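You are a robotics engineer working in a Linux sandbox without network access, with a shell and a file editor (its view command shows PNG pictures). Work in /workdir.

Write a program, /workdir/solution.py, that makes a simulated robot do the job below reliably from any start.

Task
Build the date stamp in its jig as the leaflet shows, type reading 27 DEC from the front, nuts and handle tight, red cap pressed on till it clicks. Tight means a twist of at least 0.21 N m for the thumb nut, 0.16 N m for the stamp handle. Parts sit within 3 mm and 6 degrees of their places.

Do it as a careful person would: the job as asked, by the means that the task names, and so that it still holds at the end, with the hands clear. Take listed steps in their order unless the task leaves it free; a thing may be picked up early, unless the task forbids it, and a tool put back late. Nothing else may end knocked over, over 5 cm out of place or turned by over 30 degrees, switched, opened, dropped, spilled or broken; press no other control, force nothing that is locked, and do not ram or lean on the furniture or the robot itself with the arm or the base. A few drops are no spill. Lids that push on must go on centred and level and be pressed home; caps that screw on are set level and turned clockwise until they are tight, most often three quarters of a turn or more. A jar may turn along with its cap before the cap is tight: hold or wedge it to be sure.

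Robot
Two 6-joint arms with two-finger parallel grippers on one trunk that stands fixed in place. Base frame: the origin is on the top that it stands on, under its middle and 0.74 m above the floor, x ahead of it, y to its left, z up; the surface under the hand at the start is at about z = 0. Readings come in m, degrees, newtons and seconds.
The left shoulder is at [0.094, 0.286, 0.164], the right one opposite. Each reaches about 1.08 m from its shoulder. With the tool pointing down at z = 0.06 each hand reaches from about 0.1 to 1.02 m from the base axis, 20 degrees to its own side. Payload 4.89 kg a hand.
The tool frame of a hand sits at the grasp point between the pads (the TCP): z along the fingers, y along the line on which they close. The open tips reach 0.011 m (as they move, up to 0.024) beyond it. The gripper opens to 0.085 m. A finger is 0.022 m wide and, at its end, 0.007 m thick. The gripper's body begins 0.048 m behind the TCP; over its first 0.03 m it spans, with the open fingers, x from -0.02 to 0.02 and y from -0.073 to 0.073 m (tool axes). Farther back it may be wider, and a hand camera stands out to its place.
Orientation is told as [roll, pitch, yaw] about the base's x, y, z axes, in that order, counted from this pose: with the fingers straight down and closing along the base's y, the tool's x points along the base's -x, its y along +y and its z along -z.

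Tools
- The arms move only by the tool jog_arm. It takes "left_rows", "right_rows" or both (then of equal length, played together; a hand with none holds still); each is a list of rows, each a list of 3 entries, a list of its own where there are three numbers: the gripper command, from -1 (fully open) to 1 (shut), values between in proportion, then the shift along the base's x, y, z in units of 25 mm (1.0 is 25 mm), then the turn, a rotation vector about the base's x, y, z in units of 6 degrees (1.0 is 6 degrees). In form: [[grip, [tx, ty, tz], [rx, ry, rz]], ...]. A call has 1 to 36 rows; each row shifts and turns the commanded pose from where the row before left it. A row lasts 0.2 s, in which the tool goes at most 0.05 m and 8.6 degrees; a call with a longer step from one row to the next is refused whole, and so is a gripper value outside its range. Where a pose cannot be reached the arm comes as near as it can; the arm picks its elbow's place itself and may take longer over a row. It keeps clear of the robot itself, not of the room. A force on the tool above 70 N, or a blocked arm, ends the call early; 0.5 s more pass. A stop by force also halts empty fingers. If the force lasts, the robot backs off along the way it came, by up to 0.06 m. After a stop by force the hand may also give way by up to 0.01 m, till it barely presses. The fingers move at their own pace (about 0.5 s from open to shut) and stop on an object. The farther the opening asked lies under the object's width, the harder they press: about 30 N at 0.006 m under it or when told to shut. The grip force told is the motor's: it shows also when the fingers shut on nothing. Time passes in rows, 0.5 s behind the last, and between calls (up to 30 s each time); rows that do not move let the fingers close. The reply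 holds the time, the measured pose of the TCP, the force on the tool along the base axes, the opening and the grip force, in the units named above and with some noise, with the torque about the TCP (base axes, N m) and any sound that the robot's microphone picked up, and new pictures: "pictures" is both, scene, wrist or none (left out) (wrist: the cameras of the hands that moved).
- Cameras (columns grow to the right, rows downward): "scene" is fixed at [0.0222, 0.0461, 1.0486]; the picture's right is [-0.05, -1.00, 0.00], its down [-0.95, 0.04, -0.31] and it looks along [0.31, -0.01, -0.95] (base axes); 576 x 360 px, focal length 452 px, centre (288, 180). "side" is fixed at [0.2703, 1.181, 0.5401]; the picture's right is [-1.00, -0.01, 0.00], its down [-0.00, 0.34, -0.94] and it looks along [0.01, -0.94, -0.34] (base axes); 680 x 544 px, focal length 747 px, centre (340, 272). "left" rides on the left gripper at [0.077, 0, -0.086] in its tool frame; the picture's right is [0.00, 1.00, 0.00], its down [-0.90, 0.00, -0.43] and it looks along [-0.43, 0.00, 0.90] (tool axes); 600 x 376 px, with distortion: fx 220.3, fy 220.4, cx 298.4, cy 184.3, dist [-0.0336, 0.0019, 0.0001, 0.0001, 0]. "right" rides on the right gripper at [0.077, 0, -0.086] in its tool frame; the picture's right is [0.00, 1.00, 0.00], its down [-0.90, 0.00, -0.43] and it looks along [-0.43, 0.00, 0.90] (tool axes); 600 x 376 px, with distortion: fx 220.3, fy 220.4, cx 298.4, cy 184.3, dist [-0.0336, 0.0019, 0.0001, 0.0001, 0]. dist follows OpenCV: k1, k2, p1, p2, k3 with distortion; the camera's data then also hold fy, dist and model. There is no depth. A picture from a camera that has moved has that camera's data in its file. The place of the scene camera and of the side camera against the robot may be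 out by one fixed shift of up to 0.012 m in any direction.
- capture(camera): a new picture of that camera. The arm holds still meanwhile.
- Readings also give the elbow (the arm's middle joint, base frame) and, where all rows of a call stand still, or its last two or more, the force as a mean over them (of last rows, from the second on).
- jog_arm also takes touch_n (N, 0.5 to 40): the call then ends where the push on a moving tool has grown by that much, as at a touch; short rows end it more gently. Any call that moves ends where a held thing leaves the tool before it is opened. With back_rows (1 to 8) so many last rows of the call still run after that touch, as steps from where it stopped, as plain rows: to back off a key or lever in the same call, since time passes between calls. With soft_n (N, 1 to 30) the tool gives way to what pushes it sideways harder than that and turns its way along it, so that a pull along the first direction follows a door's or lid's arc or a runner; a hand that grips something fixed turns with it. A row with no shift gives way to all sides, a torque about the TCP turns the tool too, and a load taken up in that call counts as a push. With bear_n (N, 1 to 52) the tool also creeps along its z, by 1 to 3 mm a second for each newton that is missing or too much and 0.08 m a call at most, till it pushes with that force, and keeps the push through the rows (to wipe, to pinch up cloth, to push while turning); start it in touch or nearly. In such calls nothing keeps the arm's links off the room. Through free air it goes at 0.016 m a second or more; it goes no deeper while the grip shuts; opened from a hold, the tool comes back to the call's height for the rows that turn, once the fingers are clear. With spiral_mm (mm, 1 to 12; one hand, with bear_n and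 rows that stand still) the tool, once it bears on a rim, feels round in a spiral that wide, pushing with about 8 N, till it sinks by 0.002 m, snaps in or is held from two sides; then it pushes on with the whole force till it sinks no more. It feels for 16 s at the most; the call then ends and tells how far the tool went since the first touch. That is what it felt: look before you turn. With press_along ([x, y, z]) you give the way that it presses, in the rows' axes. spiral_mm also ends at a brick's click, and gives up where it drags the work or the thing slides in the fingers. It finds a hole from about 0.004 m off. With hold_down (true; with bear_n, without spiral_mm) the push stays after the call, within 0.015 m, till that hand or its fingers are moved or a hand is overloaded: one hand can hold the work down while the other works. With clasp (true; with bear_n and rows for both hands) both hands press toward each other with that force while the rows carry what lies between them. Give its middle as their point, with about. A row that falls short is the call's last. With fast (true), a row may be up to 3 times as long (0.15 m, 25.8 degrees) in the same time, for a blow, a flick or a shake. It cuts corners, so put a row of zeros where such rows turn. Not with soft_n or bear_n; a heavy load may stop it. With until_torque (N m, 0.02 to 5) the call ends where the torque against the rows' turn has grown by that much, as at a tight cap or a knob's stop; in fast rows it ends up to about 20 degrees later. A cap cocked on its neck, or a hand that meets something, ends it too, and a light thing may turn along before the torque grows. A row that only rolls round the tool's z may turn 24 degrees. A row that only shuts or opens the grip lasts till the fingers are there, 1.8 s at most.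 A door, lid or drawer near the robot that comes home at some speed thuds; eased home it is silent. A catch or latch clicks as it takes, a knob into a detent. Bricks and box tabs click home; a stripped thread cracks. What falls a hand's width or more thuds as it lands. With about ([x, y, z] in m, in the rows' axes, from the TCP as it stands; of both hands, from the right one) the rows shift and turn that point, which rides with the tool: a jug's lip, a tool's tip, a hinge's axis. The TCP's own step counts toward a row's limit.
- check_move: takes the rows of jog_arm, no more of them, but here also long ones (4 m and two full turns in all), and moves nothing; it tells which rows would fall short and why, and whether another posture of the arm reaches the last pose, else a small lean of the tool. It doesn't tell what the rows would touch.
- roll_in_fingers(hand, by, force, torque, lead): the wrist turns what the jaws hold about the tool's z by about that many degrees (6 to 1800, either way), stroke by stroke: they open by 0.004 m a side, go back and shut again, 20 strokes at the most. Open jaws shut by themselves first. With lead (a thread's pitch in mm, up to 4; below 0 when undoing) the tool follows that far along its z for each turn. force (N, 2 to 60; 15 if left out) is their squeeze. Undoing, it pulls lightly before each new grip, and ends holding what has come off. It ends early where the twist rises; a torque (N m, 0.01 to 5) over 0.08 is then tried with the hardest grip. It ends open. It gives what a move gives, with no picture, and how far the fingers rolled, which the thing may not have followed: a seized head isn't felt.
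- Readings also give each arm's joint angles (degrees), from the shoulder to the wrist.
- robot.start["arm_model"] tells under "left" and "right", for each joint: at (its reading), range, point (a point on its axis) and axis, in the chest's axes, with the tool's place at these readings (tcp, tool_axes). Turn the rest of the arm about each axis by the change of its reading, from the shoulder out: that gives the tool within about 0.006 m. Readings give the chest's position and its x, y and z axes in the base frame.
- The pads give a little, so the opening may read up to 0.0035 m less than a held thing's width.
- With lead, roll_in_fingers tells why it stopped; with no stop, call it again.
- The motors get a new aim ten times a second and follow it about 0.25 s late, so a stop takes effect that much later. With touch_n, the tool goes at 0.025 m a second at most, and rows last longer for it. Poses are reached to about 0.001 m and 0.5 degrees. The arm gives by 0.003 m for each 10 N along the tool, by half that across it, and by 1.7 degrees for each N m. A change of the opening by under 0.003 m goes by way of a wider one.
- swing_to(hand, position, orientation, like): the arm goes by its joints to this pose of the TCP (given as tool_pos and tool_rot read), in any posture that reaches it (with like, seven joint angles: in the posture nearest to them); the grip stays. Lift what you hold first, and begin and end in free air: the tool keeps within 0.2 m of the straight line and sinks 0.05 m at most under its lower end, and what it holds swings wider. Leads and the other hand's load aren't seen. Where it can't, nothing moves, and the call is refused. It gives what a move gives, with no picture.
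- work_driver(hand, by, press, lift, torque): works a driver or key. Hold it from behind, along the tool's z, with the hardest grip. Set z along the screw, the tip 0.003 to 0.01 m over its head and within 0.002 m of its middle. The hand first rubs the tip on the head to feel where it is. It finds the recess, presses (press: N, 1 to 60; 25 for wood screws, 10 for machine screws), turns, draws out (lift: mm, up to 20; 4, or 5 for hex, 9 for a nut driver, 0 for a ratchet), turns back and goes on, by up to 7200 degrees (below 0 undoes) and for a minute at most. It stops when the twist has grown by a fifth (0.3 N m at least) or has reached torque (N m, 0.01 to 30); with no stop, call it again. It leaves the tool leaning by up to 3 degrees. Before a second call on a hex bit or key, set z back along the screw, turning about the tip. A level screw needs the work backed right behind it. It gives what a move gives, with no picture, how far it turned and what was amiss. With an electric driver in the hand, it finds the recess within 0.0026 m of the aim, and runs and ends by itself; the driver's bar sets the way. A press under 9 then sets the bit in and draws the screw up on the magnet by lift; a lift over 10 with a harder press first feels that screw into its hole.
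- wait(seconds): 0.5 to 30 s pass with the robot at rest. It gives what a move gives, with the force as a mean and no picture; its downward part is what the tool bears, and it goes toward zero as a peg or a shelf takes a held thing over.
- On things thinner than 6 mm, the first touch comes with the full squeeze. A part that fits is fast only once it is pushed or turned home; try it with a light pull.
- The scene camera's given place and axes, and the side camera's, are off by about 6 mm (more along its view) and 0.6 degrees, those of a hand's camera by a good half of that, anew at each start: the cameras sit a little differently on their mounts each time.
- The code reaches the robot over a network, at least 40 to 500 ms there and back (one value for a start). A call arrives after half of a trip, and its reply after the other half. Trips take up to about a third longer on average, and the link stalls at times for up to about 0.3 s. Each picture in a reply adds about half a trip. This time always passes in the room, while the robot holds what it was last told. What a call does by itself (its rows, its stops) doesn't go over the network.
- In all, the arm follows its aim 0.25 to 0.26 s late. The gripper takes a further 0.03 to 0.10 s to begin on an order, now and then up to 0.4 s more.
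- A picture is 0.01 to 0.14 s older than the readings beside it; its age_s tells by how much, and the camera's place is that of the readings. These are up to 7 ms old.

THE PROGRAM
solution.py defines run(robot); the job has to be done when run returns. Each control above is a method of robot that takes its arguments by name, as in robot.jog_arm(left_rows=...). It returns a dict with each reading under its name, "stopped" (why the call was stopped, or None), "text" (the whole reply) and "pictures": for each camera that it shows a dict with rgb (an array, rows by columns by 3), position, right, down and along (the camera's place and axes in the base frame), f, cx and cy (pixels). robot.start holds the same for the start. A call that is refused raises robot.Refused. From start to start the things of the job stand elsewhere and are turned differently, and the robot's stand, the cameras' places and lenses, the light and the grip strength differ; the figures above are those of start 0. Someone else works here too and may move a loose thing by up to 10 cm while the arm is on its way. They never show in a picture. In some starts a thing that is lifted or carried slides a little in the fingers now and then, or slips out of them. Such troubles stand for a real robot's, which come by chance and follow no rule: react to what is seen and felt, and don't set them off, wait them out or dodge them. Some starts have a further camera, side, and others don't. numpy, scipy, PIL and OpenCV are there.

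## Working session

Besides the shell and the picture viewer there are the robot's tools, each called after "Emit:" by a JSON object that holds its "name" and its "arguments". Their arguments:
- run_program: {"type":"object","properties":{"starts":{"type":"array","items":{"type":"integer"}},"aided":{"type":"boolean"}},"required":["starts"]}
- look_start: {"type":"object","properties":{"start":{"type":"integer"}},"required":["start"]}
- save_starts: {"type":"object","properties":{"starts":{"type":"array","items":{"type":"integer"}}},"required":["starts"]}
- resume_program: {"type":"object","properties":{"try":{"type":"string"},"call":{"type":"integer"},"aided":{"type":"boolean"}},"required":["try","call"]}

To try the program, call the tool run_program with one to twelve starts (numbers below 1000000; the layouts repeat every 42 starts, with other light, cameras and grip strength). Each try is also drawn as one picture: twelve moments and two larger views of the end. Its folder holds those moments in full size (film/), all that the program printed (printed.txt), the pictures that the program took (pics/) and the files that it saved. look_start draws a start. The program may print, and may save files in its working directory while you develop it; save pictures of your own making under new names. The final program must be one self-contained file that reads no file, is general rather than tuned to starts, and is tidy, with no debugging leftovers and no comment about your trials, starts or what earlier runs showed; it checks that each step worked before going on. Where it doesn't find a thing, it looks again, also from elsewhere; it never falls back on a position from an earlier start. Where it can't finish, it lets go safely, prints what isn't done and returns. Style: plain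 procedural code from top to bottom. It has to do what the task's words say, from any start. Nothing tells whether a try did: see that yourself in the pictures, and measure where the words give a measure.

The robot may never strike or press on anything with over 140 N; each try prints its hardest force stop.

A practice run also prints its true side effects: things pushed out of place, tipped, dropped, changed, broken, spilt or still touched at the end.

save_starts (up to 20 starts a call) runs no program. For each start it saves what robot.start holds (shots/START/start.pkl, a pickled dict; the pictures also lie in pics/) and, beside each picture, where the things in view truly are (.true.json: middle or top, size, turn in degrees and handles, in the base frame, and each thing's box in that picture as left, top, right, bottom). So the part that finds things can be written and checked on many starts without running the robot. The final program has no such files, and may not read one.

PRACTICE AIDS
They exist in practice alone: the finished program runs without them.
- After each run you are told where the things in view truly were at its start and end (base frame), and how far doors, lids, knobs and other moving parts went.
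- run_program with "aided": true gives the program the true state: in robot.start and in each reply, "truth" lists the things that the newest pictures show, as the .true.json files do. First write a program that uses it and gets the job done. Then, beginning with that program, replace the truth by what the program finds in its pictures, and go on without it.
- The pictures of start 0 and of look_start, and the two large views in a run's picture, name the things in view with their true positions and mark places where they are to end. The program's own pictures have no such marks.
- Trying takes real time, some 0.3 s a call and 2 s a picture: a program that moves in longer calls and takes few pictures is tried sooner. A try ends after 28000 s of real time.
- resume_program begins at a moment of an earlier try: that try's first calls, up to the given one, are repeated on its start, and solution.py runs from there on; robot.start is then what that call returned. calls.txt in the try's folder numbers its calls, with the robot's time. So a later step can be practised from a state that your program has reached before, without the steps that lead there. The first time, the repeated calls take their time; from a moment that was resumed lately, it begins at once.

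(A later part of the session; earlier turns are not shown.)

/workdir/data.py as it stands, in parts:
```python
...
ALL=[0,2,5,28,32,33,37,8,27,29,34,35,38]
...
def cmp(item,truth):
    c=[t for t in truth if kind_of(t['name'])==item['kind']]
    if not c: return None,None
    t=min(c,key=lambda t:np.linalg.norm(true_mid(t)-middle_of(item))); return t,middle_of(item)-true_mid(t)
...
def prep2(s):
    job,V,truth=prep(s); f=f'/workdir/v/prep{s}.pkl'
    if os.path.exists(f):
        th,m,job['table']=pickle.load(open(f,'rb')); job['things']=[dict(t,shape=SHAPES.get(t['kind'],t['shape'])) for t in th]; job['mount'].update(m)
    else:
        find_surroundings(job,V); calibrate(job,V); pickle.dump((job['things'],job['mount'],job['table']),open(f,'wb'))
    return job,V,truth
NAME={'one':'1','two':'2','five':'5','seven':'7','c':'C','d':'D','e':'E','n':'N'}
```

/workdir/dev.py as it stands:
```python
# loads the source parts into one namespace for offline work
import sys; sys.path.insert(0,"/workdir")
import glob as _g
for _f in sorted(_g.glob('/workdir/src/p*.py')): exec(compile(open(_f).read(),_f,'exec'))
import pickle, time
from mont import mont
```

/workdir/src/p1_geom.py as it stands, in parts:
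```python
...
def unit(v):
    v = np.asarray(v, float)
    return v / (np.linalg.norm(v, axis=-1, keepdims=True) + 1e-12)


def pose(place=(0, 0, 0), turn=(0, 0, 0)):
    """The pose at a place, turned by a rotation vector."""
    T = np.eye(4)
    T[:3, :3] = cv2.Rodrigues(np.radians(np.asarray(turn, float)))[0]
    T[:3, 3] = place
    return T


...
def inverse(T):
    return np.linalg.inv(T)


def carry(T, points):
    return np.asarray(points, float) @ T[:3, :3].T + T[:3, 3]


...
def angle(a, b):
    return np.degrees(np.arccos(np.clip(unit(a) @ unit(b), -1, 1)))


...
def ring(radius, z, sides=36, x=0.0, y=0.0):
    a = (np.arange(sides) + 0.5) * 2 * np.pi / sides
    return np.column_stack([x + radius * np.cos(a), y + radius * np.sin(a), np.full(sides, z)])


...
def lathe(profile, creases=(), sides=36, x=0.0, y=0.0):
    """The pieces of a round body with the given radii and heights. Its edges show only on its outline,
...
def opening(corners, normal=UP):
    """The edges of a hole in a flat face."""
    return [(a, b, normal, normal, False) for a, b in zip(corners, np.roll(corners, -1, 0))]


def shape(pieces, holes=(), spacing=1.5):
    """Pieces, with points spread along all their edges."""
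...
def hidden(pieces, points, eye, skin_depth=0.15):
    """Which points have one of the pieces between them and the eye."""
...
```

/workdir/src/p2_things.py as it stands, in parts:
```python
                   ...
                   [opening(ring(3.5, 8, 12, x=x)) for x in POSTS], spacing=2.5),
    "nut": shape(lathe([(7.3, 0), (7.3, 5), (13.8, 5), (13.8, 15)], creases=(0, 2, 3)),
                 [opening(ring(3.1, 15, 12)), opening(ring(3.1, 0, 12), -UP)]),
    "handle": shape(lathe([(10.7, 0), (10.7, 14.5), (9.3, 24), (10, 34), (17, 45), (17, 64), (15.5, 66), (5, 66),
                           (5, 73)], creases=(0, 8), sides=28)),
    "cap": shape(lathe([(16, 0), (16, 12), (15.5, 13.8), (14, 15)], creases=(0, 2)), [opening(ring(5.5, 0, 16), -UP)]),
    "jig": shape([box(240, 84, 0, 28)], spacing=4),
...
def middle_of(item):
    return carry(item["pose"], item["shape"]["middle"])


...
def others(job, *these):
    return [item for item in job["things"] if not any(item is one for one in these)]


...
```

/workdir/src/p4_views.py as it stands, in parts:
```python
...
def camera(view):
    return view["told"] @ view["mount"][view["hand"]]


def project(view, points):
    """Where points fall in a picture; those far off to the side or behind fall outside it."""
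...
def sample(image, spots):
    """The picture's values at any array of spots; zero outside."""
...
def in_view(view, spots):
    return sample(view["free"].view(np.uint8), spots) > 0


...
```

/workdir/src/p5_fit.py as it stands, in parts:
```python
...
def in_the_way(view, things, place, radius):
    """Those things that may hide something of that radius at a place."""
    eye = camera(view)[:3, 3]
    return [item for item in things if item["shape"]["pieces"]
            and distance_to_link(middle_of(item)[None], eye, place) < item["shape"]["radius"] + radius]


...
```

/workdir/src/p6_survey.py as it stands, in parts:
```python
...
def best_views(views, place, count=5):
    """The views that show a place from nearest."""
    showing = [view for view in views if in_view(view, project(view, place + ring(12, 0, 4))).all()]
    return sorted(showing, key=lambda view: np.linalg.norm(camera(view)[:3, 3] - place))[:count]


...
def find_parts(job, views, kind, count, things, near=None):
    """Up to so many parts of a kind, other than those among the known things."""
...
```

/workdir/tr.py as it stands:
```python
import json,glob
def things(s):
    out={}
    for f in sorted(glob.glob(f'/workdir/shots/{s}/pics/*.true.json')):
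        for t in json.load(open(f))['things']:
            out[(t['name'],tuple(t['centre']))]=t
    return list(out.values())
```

```bash
cd /workdir; python3 - <<'EOF'
s=open('/workdir/src/p2_things.py').read()
s=s.replace('lathe([(7.3, 0), (7.3, 5), (13.8, 5), (13.8, 15)]','lathe([(7.3, 0), (7.3, 5.7), (13.8, 5.7), (13.8, 15)]')
s=s.replace('''[(10.7, 0), (10.7, 14.5), (9.3, 24), (10, 34), (17, 45), (17, 64), (15.5, 66), (5, 66),
                           (5, 73)]''','''[(10.6, 0), (10.6, 14.5), (9.3, 24), (10, 34), (16.8, 46.5), (16.8, 64.5), (16, 66),
                           (4.7, 66), (4.7, 72.6)]''')
s=s.replace('''shape(lathe([(16, 0), (16, 12), (15.5, 13.8), (14, 15)], creases=(0, 2)), [opening(ring(5.5, 0, 16), -UP)]),''','''shape(lathe([(15.7, 0), (15.7, 11.7), (13.9, 14), (9, 15)], creases=(0,)),
                 [opening(ring(5.5, 0, 16), -UP)]),''')
open('/workdir/src/p2_things.py','w').write(s)
EOF
cat > src/p5b_signs.py <<'EOF'


# ---------------------------------------------------------------------------
# Reading the sign on a type block.
# ---------------------------------------------------------------------------

# The signs as strokes of a pen, in mm from the middle of the block's top.
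SIGNS = {
    "1": [[(-4.3, 4.3), (0.1, 6.8), (0.1, -6.5)], [(-4.5, -6.6), (4.6, -6.6)]],
    "2": [[(-4, 4), (-2.6, 6.1), (0, 6.8), (2.6, 6), (3.6, 3.6), (2.4, 1), (-2, -3), (-4, -6.5), (4.4, -6.5)]],
    "5": [[(3.8, 6.5), (-3.2, 6.5), (-3.8, 0.6), (0.6, 1.6), (3.2, 0.4), (4.2, -2.4), (3.2, -5.4), (0, -6.7),
           (-2.8, -6), (-4.2, -4.4)]],
    "7": [[(-4.3, 6.4), (4.2, 6.4), (1.2, 1.4), (-0.6, -2.6), (-1.4, -6.6)]],
    "C": [[(5.4, 3.8), (3.4, 6), (0, 6.7), (-3.2, 5.8), (-5.4, 3), (-5.8, 0), (-5.4, -3), (-3.2, -5.8), (0, -6.7),
           (3.4, -6), (5.6, -3.6)]],
    "D": [[(-5.2, -6.5), (-5.2, 6.5), (0.6, 6.5), (3.8, 5), (5.6, 2), (5.6, -2), (3.8, -5), (0.6, -6.5), (-5.2, -6.5)]],
    "E": [[(5.4, 6.5), (-4.8, 6.5), (-4.8, -6.5), (5.6, -6.5)], [(-4.8, 0.1), (4.6, 0.1)]],
    "N": [[(-5.2, -6.6), (-5.2, 6.6), (5.2, -6.6), (5.2, 6.6)]],
}
# The faces that bear the sign: the sign's middle, its right and its up, and its size.
SIGN_FACES = [((0, 0, 40), (1, 0, 0), (0, 1, 0), 1.0), ((0, -12, 29.9), (1, 0, 0), (0, 0, 1), 0.97),
              ((0, 12, 29.5), (-1, 0, 0), (0, 0, 1), 0.57)]
HALF_TURN = pose(turn=(0, 0, 180))


@lru_cache
def drawn_sign(sign, size, blur):
    """The sign, dark on light, on 16 x 17 mm at two pixels a mm."""
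    canvas = np.full((240, 240), 255, np.uint8)
    strokes = [np.round(119.5 + 10 * size * np.array(stroke) * (1, -1)).astype(np.int32) for stroke in SIGNS[sign]]
    cv2.polylines(canvas, strokes, False, 0, int(24 * size))
    soft = cv2.GaussianBlur(canvas.astype(np.float32), (0, 0), 10 * blur)
    return cv2.resize(soft, (48, 48), interpolation=cv2.INTER_AREA)[7:41, 8:40]


def sign_matches(views, T, things):
    """How well each sign matches what the pictures show on a block at the pose T."""
    across, up = np.meshgrid(np.arange(-8.75, 8.8, 0.5), np.arange(9.25, -9.3, -0.5))
    matches, total = np.zeros(len(SIGNS)), 0.0
    for view in views:
        eye = camera(view)[:3, 3]
        for middle, right, top, size in SIGN_FACES:
            points = carry(T, middle + across[..., None] * right + up[..., None] * top)
            corners, centre = points[::9, ::7].reshape(-1, 3), carry(T, middle)
            facing = unit(eye - centre) @ T[:3, :3] @ np.cross(right, top)
            if facing < 0.25 or not in_view(view, project(view, corners)).all():
                continue
            if any(hidden(item["shape"]["pieces"], carry(inverse(item["pose"]), corners),
                          carry(inverse(item["pose"]), eye), 1.2).mean() > 0.15
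                   for item in in_the_way(view, things, centre, 12)):
                continue
            grain = np.linalg.norm(eye - centre) / view["focal"][0] / np.sqrt(facing)
            face = sample(view["tone"], project(view, points))[..., 0].copy()
            weight = (size / grain) ** 2
            total += weight
            matches += [weight * cv2.matchTemplate(face, drawn_sign(sign, size, round(4 * grain) / 5 + 0.1),
                                                   cv2.TM_CCOEFF_NORMED).max() for sign in SIGNS]
    return matches / (total + 0.1)


def read_sign(views, item, things):
    """The block with its sign, and with its front toward its -y. The lead is that over the next best reading."""
    poses = [item["pose"], item["pose"] @ HALF_TURN]
    matches = np.array([sign_matches(views, T, things) for T in poses])
    way, which = np.unravel_index(matches.argmax(), matches.shape)
    return dict(item, pose=poses[way], sign=list(SIGNS)[which], match=matches.max(),
                lead=matches.max() - np.sort(matches.ravel())[-2], matches=dict(zip(SIGNS, matches.max(0))))
EOF
cat > t1.py <<'EOF'
exec(open('/workdir/data.py').read())
for s in [int(a) for a in sys.argv[1:]] or ALL:
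    job,V,truth=prep2(s); o='%d %s'%(s,[it['kind'][0] for it in job['things']])
    for kind,n in (('handle',1),('cap',1),('nut',2),('plate',1),('block',8)):
        t0=time.time(); F=find_parts(job,V,kind,n,job['things']); job['things']+=F; o+=' %s(%d/%d %.1fs)'%(kind,len(F),n,time.time()-t0)
        for it in F:
            t,e=cmp(it,truth); tl=angle(it['pose'][:3,2],UP)
            if kind=='block':
                r=read_sign(best_views(V,middle_of(it)),it,others(job,it)); o+=' %s%s:%.1f/%.1f'%(r['sign'],'' if NAME[t['name'].split()[-1]]==r['sign'] else '!',r['match'],r['lead'])
            o+=' %.2f'%it['support']+('?' if t is None else '' if np.linalg.norm(e)<5 and abs(tl-t.get('tilt',0))<5 else '[%s %.0f/%.0f]'%(e.round(),tl,t.get('tilt',0)))
    print(o)
EOF
python3 t1.py
```

```text
0 ['j', 'b', 'c', 'l', 'f', 's'] handle(1/1 13.5s) 0.59 cap(1/1 0.4s) 0.94[[-1. -2.  1.] 35/0] nut(2/2 0.7s) 0.84 0.77 plate(1/1 2.1s) 0.76 block(8/8 5.5s) 5:0.9/0.1 0.81 1:0.9/0.1 0.78 N:0.9/0.0 0.77 C:0.9/0.2 0.77 D:0.9/0.2 0.77 E:0.9/0.2 0.76 7:0.8/0.1 0.70 2:0.9/0.1 0.67
2 ['j', 'b', 'c', 'l', 'f', 's'] handle(1/1 2.9s) 0.60 cap(1/1 0.4s) 0.84 nut(2/2 0.7s) 0.81 0.76 plate(1/1 2.1s) 0.79 block(8/8 5.4s) 5:0.9/0.1 0.84 N:0.9/0.0 0.77 E:0.9/0.3 0.71 2:0.9/0.1 0.71 1:0.9/0.1 0.70 C:0.9/0.2 0.70 7:0.9/0.1 0.68 D:0.4/0.1 0.66[[ 2. -2. 20.] 0/0]
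5 ['j', 'b', 'c', 'l', 'f', 's'] handle(1/1 2.8s) 0.61 cap(1/1 0.4s) 0.88[[ 0. -2.  3.] 33/0] nut(2/2 0.7s) 0.86 0.82 plate(1/1 2.0s) 0.75 block(8/8 5.1s) 5:0.9/0.1 0.87 N:0.9/0.0 0.83 D:0.9/0.2 0.82 E:0.9/0.3 0.80 1:0.9/0.1 0.76 C:0.9/0.2 0.74 7:0.9/0.1 0.73 2:0.8/0.1 0.70
28 ['j', 'b', 'c', 'l', 'f', 's'] handle(1/1 10.3s) 0.52 cap(1/1 0.4s) 0.75 nut(2/2 0.7s) 0.72 0.69 plate(0/1 1.6s) block(8/8 6.6s) 5:0.9/0.1 0.80 D:0.9/0.2 0.75 N:0.9/0.0 0.74 7:0.9/0.1 0.68 E:0.8/0.2 0.67 1:0.9/0.1 0.66 2:0.9/0.1 0.64 C:0.9/0.2 0.63
32 ['j', 'b', 'c', 'l', 'f', 's'] handle(1/1 6.3s) 0.59 cap(1/1 0.4s) 0.91[[ 0. -3.  1.] 32/0] nut(2/2 0.7s) 0.83 0.80 plate(1/1 2.3s) 0.81 block(8/8 5.6s) E:0.9/0.3 0.83 1:0.9/0.1 0.83 5:0.9/0.1 0.81 N:0.8/0.0 0.80 C:0.9/0.2 0.79 D:0.9/0.2 0.76 2:0.9/0.1 0.69 7:0.9/0.2 0.67
33 ['j', 'b', 'c', 'l', 'f', 's'] handle(1/1 2.9s) 0.61 cap(1/1 0.4s) 0.91 nut(2/2 0.7s) 0.80 0.79 plate(0/1 1.7s) block(8/8 5.7s) 1:0.9/0.1 0.83 5:0.9/0.1 0.81 E:0.9/0.3 0.80 C:0.9/0.1 0.80 D:0.9/0.2 0.78 N:0.8/0.0 0.76[[ 3. -4. -0.] 11/0] 7:0.9/0.2 0.75 2:0.9/0.1 0.63
37 ['j', 'b', 'c', 'l', 'f', 's'] handle(1/1 11.7s) 0.54 cap(1/1 0.4s) 0.80[[-2. -1.  1.] 32/0] nut(2/2 0.7s) 0.76 0.73 plate(1/1 2.7s) 0.60 block(8/8 6.3s) 5:0.9/0.1 0.79 N:0.9/0.0 0.79 D:0.9/0.2 0.78 1:0.9/0.1 0.70 E:0.8/0.2 0.68 2:0.9/0.1 0.68 C:0.9/0.2 0.67 7:0.8/0.1 0.60
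8 ['j', 'b', 'c', 'l', 'f', 's'] handle(1/1 0.6s) 0.66 cap(1/1 0.4s) 0.87[[ 1. -2.  5.] 47/0] nut(2/2 0.6s) 0.81 0.80 plate(1/1 2.6s) 0.84 block(8/8 3.5s) 1:0.9/0.1 0.79 E:0.9/0.3 0.78 N:0.9/0.0 0.76 5:0.8/0.1 0.75 2:0.9/0.1 0.70 D:0.5/0.0 0.70[[  5.  -4. -14.] 0/0] 7:0.4/0.0 0.69 C:0.7/0.1 0.69[[ 2. -7. -2.] 19/0]
27 ['j', 'b', 'c', 'l', 'f', 's'] handle(1/1 14.9s) 0.57 cap(1/1 0.3s) 0.81 nut(2/2 0.6s) 0.78 0.73 plate(0/1 1.3s) block(8/8 3.3s) N:0.9/0.0 0.78 5:0.9/0.1 0.78 E:0.9/0.3 0.76 1!:0.9/0.1 0.72[[-13.  37.   0.] 0/0] 2:0.9/0.1 0.70 C:0.9/0.2 0.67 7:0.8/0.1 0.66 1!:0.0/0.0 0.63[[-0.  1. 20.] 180/0]
29 ['j', 'b', 'c', 'l', 'f', 's'] handle(1/1 14.9s) 0.59 cap(1/1 0.3s) 0.84[[ 1. -1.  5.] 38/0] nut(2/2 0.6s) 0.82 0.77 plate(1/1 1.8s) 0.82 block(8/8 2.6s) E:0.9/0.3 0.77 1:0.9/0.1 0.76 5:0.9/0.1 0.74 D:0.9/0.1 0.73 C:0.9/0.2 0.73 2:0.9/0.1 0.70 N:0.5/0.0 0.62[[ 0.  4. 15.] 5/0] 7:0.8/0.1 0.61
34 ['j', 'b', 'c', 'l', 'f', 's'] handle(0/1 13.4s) cap(0/1 0.4s) nut(2/2 0.5s) 0.75 0.72 plate(1/1 1.4s) 0.65 block(8/8 4.6s) N:0.9/0.0 0.78 1!:0.9/0.1 0.77[[-4. 37.  0.] 0/0] 5:0.9/0.1 0.76 E:0.9/0.2 0.75 D:0.9/0.2 0.74 C:0.9/0.2 0.73 7:0.9/0.1 0.63 2:0.8/0.1 0.60
35 ['b', 's'] handle(0/1 0.1s) cap(0/1 0.1s) nut(0/2 0.4s) plate(0/1 0.7s) block(8/8 5.9s) E:0.7/0.3 0.67[[ 16.  11. -20.] 0/0] 5:0.5/0.0 0.64[[ 22.  10. -13.] 15/0] 1!:0.8/0.1 0.63[[11. 46.  2.] 0/0] 1!:0.0/0.0 0.62[[11.  8. 26.] 166/0] C:0.9/0.2 0.61[[11.  8.  2.] 0/0] 1!:0.0/0.0 0.57[[10. -2. 19.] 90/0] N!:0.1/0.1 0.56[[20. 11. -7.] 90/90] 7:0.6/0.1 0.51[[14. 17. 12.] 80/0]
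38 ['j', 'b', 'c', 'l', 'f', 's'] handle(1/1 1.7s) 0.60 cap(1/1 0.3s) 0.75[[-1.  1.  3.] 31/0] nut(2/2 0.4s) 0.76 0.76 plate(1/1 1.9s) 0.78 block(8/8 4.7s) 5:0.9/0.1 0.75 N:0.9/0.0 0.74 2:0.7/0.0 0.71 D:0.9/0.2 0.71 7:0.8/0.1 0.68 E:0.8/0.2 0.67 C:0.8/0.2 0.64 1:0.0/0.0 0.58[[-4. -8. 12.] 90/0]
```

```bash
cd /workdir; ls; wc -l src/*.py; cat src/p1_geom.py src/p2_things.py
```

```text
__pycache__
c1.py
c2.py
c3.py
data.py
dev.py
exp1.py
exp2.py
exp3.py
exp4.py
exp5.py
g1.py
g2.py
gather.py
k1.py
k2.py
k3.py
lib.py
mont.py
off.py
pics
runs
shots
solution.py
src
start0
t1.py
t2.py
t3.py
t4.py
t5.py
tr.py
v
  148 src/p1_geom.py
   56 src/p2_things.py
  280 src/p3_arms.py
  115 src/p4_views.py
  220 src/p5_fit.py
   67 src/p5b_signs.py
  143 src/p6_survey.py
 1029 total
from functools import lru_cache

import cv2
import numpy as np
from scipy import ndimage
from scipy.linalg import block_diag
from scipy.spatial import cKDTree
from scipy.spatial.transform import Rotation

# ---------------------------------------------------------------------------
# Poses. Lengths are in mm, angles in degrees, poses are 4 x 4 matrices.
# ---------------------------------------------------------------------------

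UP = np.array([0.0, 0.0, 1.0])


def unit(v):
    v = np.asarray(v, float)
    return v / (np.linalg.norm(v, axis=-1, keepdims=True) + 1e-12)


def pose(place=(0, 0, 0), turn=(0, 0, 0)):
    """The pose at a place, turned by a rotation vector."""
    T = np.eye(4)
    T[:3, :3] = cv2.Rodrigues(np.radians(np.asarray(turn, float)))[0]
    T[:3, 3] = place
    return T


def pose_from_axes(place, y, z):
    """The pose with the given z axis and its y axis as near to y as can be."""
    z = unit(z)
    x = unit(np.cross(y, z))
    T = np.eye(4)
    T[:3] = np.column_stack([x, np.cross(z, x), z, place])
    return T


def inverse(T):
    return np.linalg.inv(T)


def carry(T, points):
    return np.asarray(points, float) @ T[:3, :3].T + T[:3, 3]


def shifted(T, by):
    return pose(by) @ T


def turn_between(A, B):
    """The rotation vector, in base axes, that takes A to B."""
    return Rotation.from_matrix(B[:3, :3] @ A[:3, :3].T).as_rotvec(degrees=True)


def angle(a, b):
    return np.degrees(np.arccos(np.clip(unit(a) @ unit(b), -1, 1)))


def heading(degrees):
    return np.array([np.cos(np.radians(degrees)), np.sin(np.radians(degrees)), 0.0])


# ---------------------------------------------------------------------------
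# Shapes: convex pieces, and the edges by which a camera sees them.
# ---------------------------------------------------------------------------

def ring(radius, z, sides=36, x=0.0, y=0.0):
    a = (np.arange(sides) + 0.5) * 2 * np.pi / sides
    return np.column_stack([x + radius * np.cos(a), y + radius * np.sin(a), np.full(sides, z)])


def oblong(wide, deep, z, x=0.0, y=0.0):
    return np.array([[x + i * wide / 2, y + j * deep / 2, z] for i, j in ((1, 1), (-1, 1), (-1, -1), (1, -1))])


def piece(lower, upper):
    """The convex piece between two rings of corners, with its edges: ends, the two faces, and whether smooth."""
    lower_next, upper_next = np.roll(lower, -1, 0), np.roll(upper, -1, 0)
    sides = unit(np.cross(lower_next - lower, upper - lower))
    normals = np.vstack([sides, UP, -UP])
    edges = [edge for i, side in enumerate(sides) for edge in (
        (lower[i], upper[i], side, sides[i - 1], False), (lower[i], lower_next[i], side, -UP, False),
        (upper[i], upper_next[i], side, UP, False))]
    return {"corners": np.vstack([lower, upper]), "normals": normals, "edges": edges,
            "offsets": np.sum(normals * np.vstack([lower, upper[0], lower[0]]), 1)}


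def box(wide, deep, z0, z1, x=0.0, y=0.0):
    return piece(oblong(wide, deep, z0, x, y), oblong(wide, deep, z1, x, y))


def lathe(profile, creases=(), sides=36, x=0.0, y=0.0):
    """The pieces of a round body with the given radii and heights. Its edges show only on its outline,
    but for the rims named as creases."""
    rings = [ring(radius, z, sides, x, y) for radius, z in profile]
    faces = [unit(np.cross(np.roll(a, -1, 0) - a, b - a)) for a, b in zip(rings, rings[1:])]
    faces = [np.tile(-UP, (sides, 1))] + faces + [np.tile(UP, (sides, 1))]
    edges = [(r[i - 1], r[i], faces[k][i - 1], faces[k + 1][i - 1], k not in creases)
             for k, r in enumerate(rings) for i in range(sides)]
    pieces = []
    for a, b, face in zip(rings, rings[1:], faces[1:]):
        if b[0, 2] > a[0, 2]:
            edges += [(a[i], b[i], face[i], face[i - 1], True) for i in range(sides)]
            pieces.append(dict(piece(a, b), edges=[]))
    pieces[0]["edges"] = edges
    return pieces


def opening(corners, normal=UP):
    """The edges of a hole in a flat face."""
    return [(a, b, normal, normal, False) for a, b in zip(corners, np.roll(corners, -1, 0))]


def shape(pieces, holes=(), spacing=1.5):
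    """Pieces, with points spread along all their edges."""
    rows = []
    for a, b, n1, n2, smooth in [e for p in pieces for e in p["edges"]] + [e for h in holes for e in h]:
        count = max(1, int(np.linalg.norm(b - a) / spacing))
        rows += [[*(a + (b - a) * (k + 0.5) / count), *unit(b - a), *n1, *n2, smooth] for k in range(count)]
    rows = np.array(rows)
    corners = np.vstack([p["corners"] for p in pieces])
    middle = (corners.min(0) + corners.max(0)) / 2
    return {"pieces": pieces, "corners": corners, "middle": middle,
            "radius": np.linalg.norm(corners - middle, axis=1).max(),
            "points": rows[:, :3], "along": rows[:, 3:6], "face1": rows[:, 6:9], "face2": rows[:, 9:12],
            "smooth": rows[:, 12] > 0}


def hidden(pieces, points, eye, skin_depth=0.15):
    """Which points have one of the pieces between them and the eye."""
    result = np.zeros(len(points), bool)
    for p in pieces:
        outside = points @ p["normals"].T - p["offsets"] + skin_depth
        closing = (points - eye) @ p["normals"].T
        reach = outside / np.where(np.abs(closing) < 1e-9, 1e-9, closing)
        enter = np.where(closing > -1e-9, reach, 0.0).max(1)
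        leave = np.where(closing <= -1e-9, reach, 1.0).min(1)
        result |= enter < leave
    return result


def distance_to(form, T, points):
    """How far the points lie outside a shape at the pose T (below zero: inside)."""
    local = carry(inverse(T), points)
    if "cloud" in form:
        return form["cloud"].query(local)[0] - 5
    return np.min([(local @ p["normals"].T - p["offsets"]).max(1) for p in form["pieces"]], 0)


# ---------------------------------------------------------------------------
# The things of the job. Each has its origin under its middle, with z up; for
# the stamp's parts x is the way that the type reads and y points to the back.
# ---------------------------------------------------------------------------

TYPE = {"2": -53.0, "7": -29.0, "D": 5.0, "E": 29.0, "C": 53.0}    # the pockets along the frame
POSTS = (-82.0, 82.0)
FRAME_TOP, BLOCK_SEAT, PLATE_SEAT, SCREW_SEAT, CAP_SEAT = 34.0, 14.0, 54.0, 62.0, 129.0

SHAPES = {
    "block": shape([box(14, 18, 0, 20.5), box(20, 24, 20, 40)], spacing=1.2),
    "plate": shape([box(190, 28, 0, 8)] + lathe([(3, 7), (3, 21)], sides=12),
                   [opening(ring(3.5, 8, 12, x=x)) for x in POSTS], spacing=2.5),
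    "nut": shape(lathe([(7.3, 0), (7.3, 5.7), (13.8, 5.7), (13.8, 15)], creases=(0, 2, 3)),
                 [opening(ring(3.1, 15, 12)), opening(ring(3.1, 0, 12), -UP)]),
    "handle": shape(lathe([(10.6, 0), (10.6, 14.5), (9.3, 24), (10, 34), (16.8, 46.5), (16.8, 64.5), (16, 66),
                           (4.7, 66), (4.7, 72.6)], creases=(0, 8), sides=28)),
    "cap": shape(lathe([(15.7, 0), (15.7, 11.7), (13.9, 14), (9, 15)], creases=(0,)),
                 [opening(ring(5.5, 0, 16), -UP)]),
    "jig": shape([box(240, 84, 0, 28)], spacing=4),
    "frame": shape([box(190, 44, 25, FRAME_TOP)] + [p for x in POSTS for p in lathe([(3, 33), (3, 76)], sides=12, x=x)],
                   spacing=2.5),
    "case": shape([box(160, 110, 0, 26)], spacing=4),
    "board": shape([box(230, 120, 0, 8), box(8, 48, 7, 21, -55, 30), box(8, 48, 7, 21, 55, 30)]
                   + lathe([(3, 7), (3, 21)], sides=8, x=30, y=-30), spacing=4),
    "leaflet": shape([piece(oblong(420, 193, 0), oblong(420, 4, 265))], spacing=12),
}
PARTS = ("block", "plate", "nut", "handle", "cap")


def thing(kind, T, form=None):
    return {"kind": kind, "pose": T, "shape": form or SHAPES[kind], "sign": None, "fitted": False}


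def middle_of(item):
    return carry(item["pose"], item["shape"]["middle"])


def all_of(job, kind):
    return [item for item in job["things"] if item["kind"] == kind]


def others(job, *these):
    return [item for item in job["things"] if not any(item is one for one in these)]


def gaps(things, points, limit=90.0):
    """How far each point is from the table and from the nearest thing, up to a limit."""
    gap = np.minimum(points[:, 2], limit)
    for item in things:
        near = np.linalg.norm(points - middle_of(item), axis=1) < item["shape"]["radius"] + limit
        if near.any():
            gap[near] = np.minimum(gap[near], distance_to(item["shape"], item["pose"], points[near]))
    return gap
```

```bash
cd /workdir; cat src/p3_arms.py
```

```text
# ---------------------------------------------------------------------------
# The arms: what they reach, what they would touch, and how they are moved.
# ---------------------------------------------------------------------------

SIDES = {"left": 1, "right": -1}
DOWN = np.diag([-1.0, 1.0, -1.0, 1.0])    # the tool with its fingers straight down
IDLE_WIDTH = 46.0
FREE_AIR = 12.0                           # the room kept round hand and load on the way


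class Stuck(Exception):
    """The job cannot go on."""


def tool_at(place, yaw=0.0, pitch=0.0):
    return pose(place, UP * yaw) @ pose(turn=(0, pitch, 0)) @ DOWN


def parking(hand):
    return tool_at((390, 400 * SIDES[hand], 330))


def tool(job, hand):
    """The measured pose of a hand's tool."""
    turn = Rotation.from_euler("xyz", job["reading"][hand + "_tool_rot"], degrees=True)
    return pose(1000 * np.array(job["reading"][hand + "_tool_pos"]), turn.as_rotvec(degrees=True)) @ DOWN


def jaw_width(job, hand):
    return 1000 * job["reading"][hand + "_gripper_width"]


def tip_reach(width):
    """How far the finger tips stand beyond the tool's origin."""
    return np.sqrt(57 ** 2 - (width / 2 - 6.4) ** 2) - 32.9


def finger_boxes(width):
    """Boxes round pads, knuckles and palm in the tool frame, each as two opposite corners."""
    half, tip = width / 2, tip_reach(width)
    boxes = [((-20, -38, -100), (20, 38, -48))]
    for side in (-1, 1):
        boxes += [((-11, side * half, tip - 10), (11, side * (half + 8.5), tip)),
                  ((-11, side * half, tip - 42), (11, side * (half + 13), tip - 10)),
                  ((-15, side * half, tip - 56), (15, side * (half + 31), tip - 42)),
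                  ((-19, side * 10, -92), (19, side * max(half + 31, 62), tip - 56))]
    return [np.sort(corners, 0) for corners in boxes]


def skin(low, high, step):
    """Points all over the faces of a box."""
    ticks = [np.linspace(a, b, int(np.ceil((b - a) / step)) + 1) for a, b in zip(low, high)]
    points = np.stack(np.meshgrid(*ticks), -1).reshape(-1, 3)
    return points[((points == low) | (points == high)).any(1)]


@lru_cache
def hand_cloud(width):
    """Points all over the hand in the tool frame, and the extra room that each needs."""
    clouds = [(skin(low, high, 5.6), 0.0) if high[0] < 12 else (skin(low, high, 14), 4.0)
              for low, high in finger_boxes(width)]
    clouds += [(ring(38, z, 12), 8.0) for z in range(-100, -243, -20)]
    clouds += [(skin((-57, -20, -120), (-30, 20, -83), 20), 8.0), (skin((62, -20, -118), (100, 20, -75), 20), 8.0)]
    return np.vstack([points for points, _ in clouds]), np.concatenate([[extra] * len(p) for p, extra in clouds])


def wrist(job, hand, place, z):
    """The wrist's centre, the heading of the arm's plane and the last axis but one."""
    centre = place - 242 * z
    x, y, _ = centre - job["shoulder"][hand]
    pan = np.degrees(np.arctan2(y, x) + SIDES[hand] * np.arcsin(134 / max(np.hypot(x, y), 134)))
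    return centre, pan, unit(np.cross(z, heading(pan + 90)))


def posture(job, hand, T):
    """Where the links are with the tool at T, how far the elbow is bent and the wrist is rolled."""
    shoulder = job["shoulder"][hand]
    centre, pan, axis = wrist(job, hand, T[:3, 3], T[:3, 2])
    ahead, inward = heading(pan), heading(pan - 90 * SIDES[hand])
    bend_point = centre - 100 * axis
    forearm_end = bend_point - 134 * inward
    span = np.linalg.norm(forearm_end - shoulder)
    rise = np.arctan2(forearm_end[2] - shoulder[2], (forearm_end - shoulder) @ ahead)
    rise += np.arccos(np.clip((span ** 2 + 425 ** 2 - 392 ** 2) / (2 * 425 * span), -1, 1))
    elbow = shoulder + 425 * (np.cos(rise) * ahead + np.sin(rise) * UP)
    return {"pan": pan, "offset": np.hypot(*(centre - shoulder)[:2]),
            "bend": np.degrees(np.arccos(np.clip((span ** 2 - 425 ** 2 - 392 ** 2) / (2 * 425 * 392), -1, 1))),
            "roll": np.degrees(np.arctan2(np.cross(axis, T[:3, 0]) @ T[:3, 2], -axis @ T[:3, 0])),
            "chain": np.array([shoulder * (1, 1, 0), shoulder, shoulder + 138 * inward, elbow + 138 * inward,
                               elbow, forearm_end, bend_point, centre])}


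def distance_to_link(points, a, b):
    share = np.clip((points - a) @ (b - a) / ((b - a) @ (b - a)), 0, 1)
    return np.linalg.norm(points - a - share[:, None] * (b - a), axis=1).min()


def in_reach(job, hand, T):
    """Whether the arm can hold the tool at T without meeting the robot or the wall."""
    arm = posture(job, hand, T)
    chain = arm["chain"]
    if arm["offset"] < 145 or abs(arm["pan"]) > 150 or not 15 < arm["bend"] < 156 or abs(arm["roll"]) > 168:
        return False
    points = carry(T, hand_cloud(IDLE_WIDTH)[0][::5])
    if min(points[:, 1].min() - 20, chain[2:, 1].min() - 80) < job["table"]["right"]:
        return False
    if max(points[:, 0].max() + 20, chain[:, 0].max() + 75) > job["table"]["back"] or chain[:, 2].max() > 630:
        return False
    mast = (np.zeros(3), 1000 * UP)
    other_base = (chain[0] * (1, -1, 1), chain[1] * (1, -1, 1))
    return (distance_to_link(chain[4:], *mast) > 115 and distance_to_link(points, *mast) > 80
            and distance_to_link(points, *other_base) > 110
            and all(distance_to_link(points, chain[k], chain[k + 1]) > least
                    for k, least in ((0, 102), (1, 92), (2, 92), (4, 55))))


def room(job, hand, poses, width, things, load=None):
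    """The least room round hand, arm and load at any of the poses; below zero where out of reach."""
    if not all(in_reach(job, hand, T) for T in poses):
        return -np.inf
    cloud, extra = hand_cloud(round(width))
    if load is not None:
        cloud, extra = np.vstack([cloud, load]), np.concatenate([extra, np.zeros(len(load))])
    least = np.inf
    for T in poses:
        chain = posture(job, hand, T)["chain"]
        links = np.linspace(chain[4:-1], chain[5:], 5).reshape(-1, 3)
        points = np.vstack([carry(T, cloud), links]) + 2 * UP
        least = min(least, (gaps(things, points) - np.concatenate([extra, np.full(len(links), 62)])).min())
    return least


def line(A, B, step=40.0):
    """Poses on the straight way from A to B."""
    shift, turn = B[:3, 3] - A[:3, 3], turn_between(A, B)
    count = int(max(1, np.ceil(np.linalg.norm(shift) / step), np.ceil(np.linalg.norm(turn) / 8)))
    return [pose(A[:3, 3] + shift * s, turn * s) @ shifted(A, -A[:3, 3]) for s in np.arange(1, count + 1) / count]


def sweep(job, hand, A, B):
    """Poses from A to B on which the wrist rolls evenly, and so keeps within its range."""
    rolls = [posture(job, hand, T)["roll"] for T in (A, B)]
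    for count in range(len(line(A, B)), 90):
        poses = []
        for s in np.arange(1, count + 1) / count:
            place, z = (1 - s) * A[:3, 3] + s * B[:3, 3], unit((1 - s) * A[:3, 2] + s * B[:3, 2])
            ahead = carry(pose(turn=-z * ((1 - s) * rolls[0] + s * rolls[1])), wrist(job, hand, place, z)[2])
            poses.append(pose_from_axes(place, np.cross(ahead, z), z))
        if all(np.linalg.norm(turn_between(P, Q)) < 8.4 for P, Q in zip([A] + poses, poses)):
            return poses
    return line(A, B)


def rows_for(job, hand, poses):
    grip = float(np.clip(1 - job["width"][hand] / 42.5, -1, 1))
    return [[grip, ((B[:3, 3] - A[:3, 3]) / 25).tolist(), (turn_between(A, B) / 6).tolist()]
            for A, B in zip([job["aim"][hand]] + poses, poses)]


def move(job, hand, poses, **options):
    """Leads the tool through the poses. Tells whether it got to the last."""
    for first in range(0, len(poses), 36):
        batch = poses[first:first + 36]
        job["reading"] = job["robot"].jog_arm(**{hand + "_rows": rows_for(job, hand, batch)}, **options)
        job["aim"][hand] = batch[-1]
        if job["reading"]["stopped"] or "out of reach" in job["reading"]["text"]:
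            job["aim"][hand] = tool(job, hand)
            return False
    return True


def move_by(job, hand, shift, step=20.0, **options):
    return move(job, hand, line(job["aim"][hand], shifted(job["aim"][hand], shift), step), **options)


def set_jaws(job, hand, width):
    job["width"][hand] = width
    move(job, hand, [job["aim"][hand]])


def lifted(T, height):
    return shifted(T, UP * max(0.0, height - T[2, 3]))


def detours(job, hand, start, goal):
    """Lists of corners that may lead to the goal, the plainest first."""
    if np.linalg.norm(goal[:2, 3] - start[:2, 3]) < 150:
        yield [goal]
    for height in (115, 150, 200, 260, 320):
        yield [lifted(start, height), lifted(goal, height), goal]
    chance = np.random.default_rng(0)
    for _ in range(120):
        ends = []
        for T in (start, goal):
            outward = unit((T[:3, 3] - job["shoulder"][hand]) * (1, 1, 0)) + (0.5, 0, 0)
            ends.append(shifted(T, UP * chance.uniform(10, 160) + outward * chance.uniform(0, 70)))
        place = (ends[0][:3, 3] + ends[1][:3, 3]) / 2 + chance.uniform((0, -80, 0), (160, 80, 120))
        via = lifted(tool_at(place, chance.uniform(-90, 90)), 130)
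        yield [ends[0], via, ends[1], goal] if chance.random() < 0.6 else [ends[0], ends[1], goal]


def allowed(job, hand, poses):
    """Asks the robot whether it can follow the poses."""
    some = poses[::-1][::-(-len(poses) // 36)][::-1]
    try:
        return "fall short" not in job["robot"].check_move(**{hand + "_rows": rows_for(job, hand, some)})["text"]
    except job["robot"].Refused:
        return False


def route_to(job, hand, goal, beyond=()):
    """Poses that lead through free air to the goal, from where the arm can go on beyond; or None."""
    start, held = job["aim"][hand], job["held"][hand]
    things = others(job, held)
    load = None if held is None else carry(held["in_hand"], held["shape"]["points"][::3])
    width = jaw_width(job, hand)
    at_start, at_goal = (room(job, hand, [T], width, things, load) for T in (start, goal))
    if at_goal < FREE_AIR / 2:
        return None
    refusals = 0
    for corners in detours(job, hand, start, goal):
        route = []
        for A, B in zip([start] + corners, corners):
            if np.allclose(A, B):
                continue
            leg = sweep(job, hand, A, B)
            needed = min(FREE_AIR, at_goal - 1 if B is goal else np.inf, at_start - 1 if not route else np.inf)
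            between = [P for Q, R in zip([A] + leg, leg) for P in line(Q, R, 20)]
            if room(job, hand, between, width, things, load) < needed:
                break
            route += leg + [B]
        else:
            if allowed(job, hand, route + [goal] + list(beyond)):
                return route or [goal]
            refusals += 1
            if refusals == 4:
                break
    return None


def travel(job, hand, goal, beyond=()):
    """Takes a hand to the goal, with the other one out of its way. Tells whether it got there."""
    for idle in SIDES:
        if idle != hand and np.linalg.norm(job["aim"][idle][:3, 3] - parking(idle)[:3, 3]) > 10:
            park(job, idle)
    route = route_to(job, hand, goal, beyond)
    return route is not None and move(job, hand, route)


def park(job, hand):
    for _ in range(3):
        route = route_to(job, hand, parking(hand))
        if route is not None and move(job, hand, route):
            return
        move_by(job, hand, 30 * UP)
    raise Stuck(f"the {hand} arm finds no way back")


def clear_the_view(job):
    """Draws both hands back and up from where they start, and on to their parking places."""
    drawn_back = {hand: shifted(lifted(T, 305), (-35, 0, 5)) for hand, T in job["aim"].items()}
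    for goals, width in ((drawn_back, 85.0), ({hand: parking(hand) for hand in SIDES}, IDLE_WIDTH)):
        job["width"] = dict.fromkeys(SIDES, width)
        ways = {hand: line(job["aim"][hand], goals[hand]) for hand in SIDES}
        count = max(len(way) for way in ways.values())
        job["reading"] = job["robot"].jog_arm(**{
            hand + "_rows": rows_for(job, hand, way + way[-1:] * (count - len(way))) for hand, way in ways.items()})
        job["aim"] = {hand: tool(job, hand) for hand in SIDES}


def new_job(robot):
    job = {"robot": robot, "reading": robot.start, "things": [], "held": dict.fromkeys(SIDES),
           "table": {"left": np.inf, "right": -np.inf, "back": np.inf},
           "mount": {hand: np.eye(4) for hand in SIDES}, "grey": {}}
    job["aim"] = {hand: tool(job, hand) for hand in SIDES}
    job["shoulder"] = {hand: 1000 * np.add(robot.start["chest position"], robot.start["arm_model"][hand]["point"][0])
                       for hand in SIDES}
    return job
```

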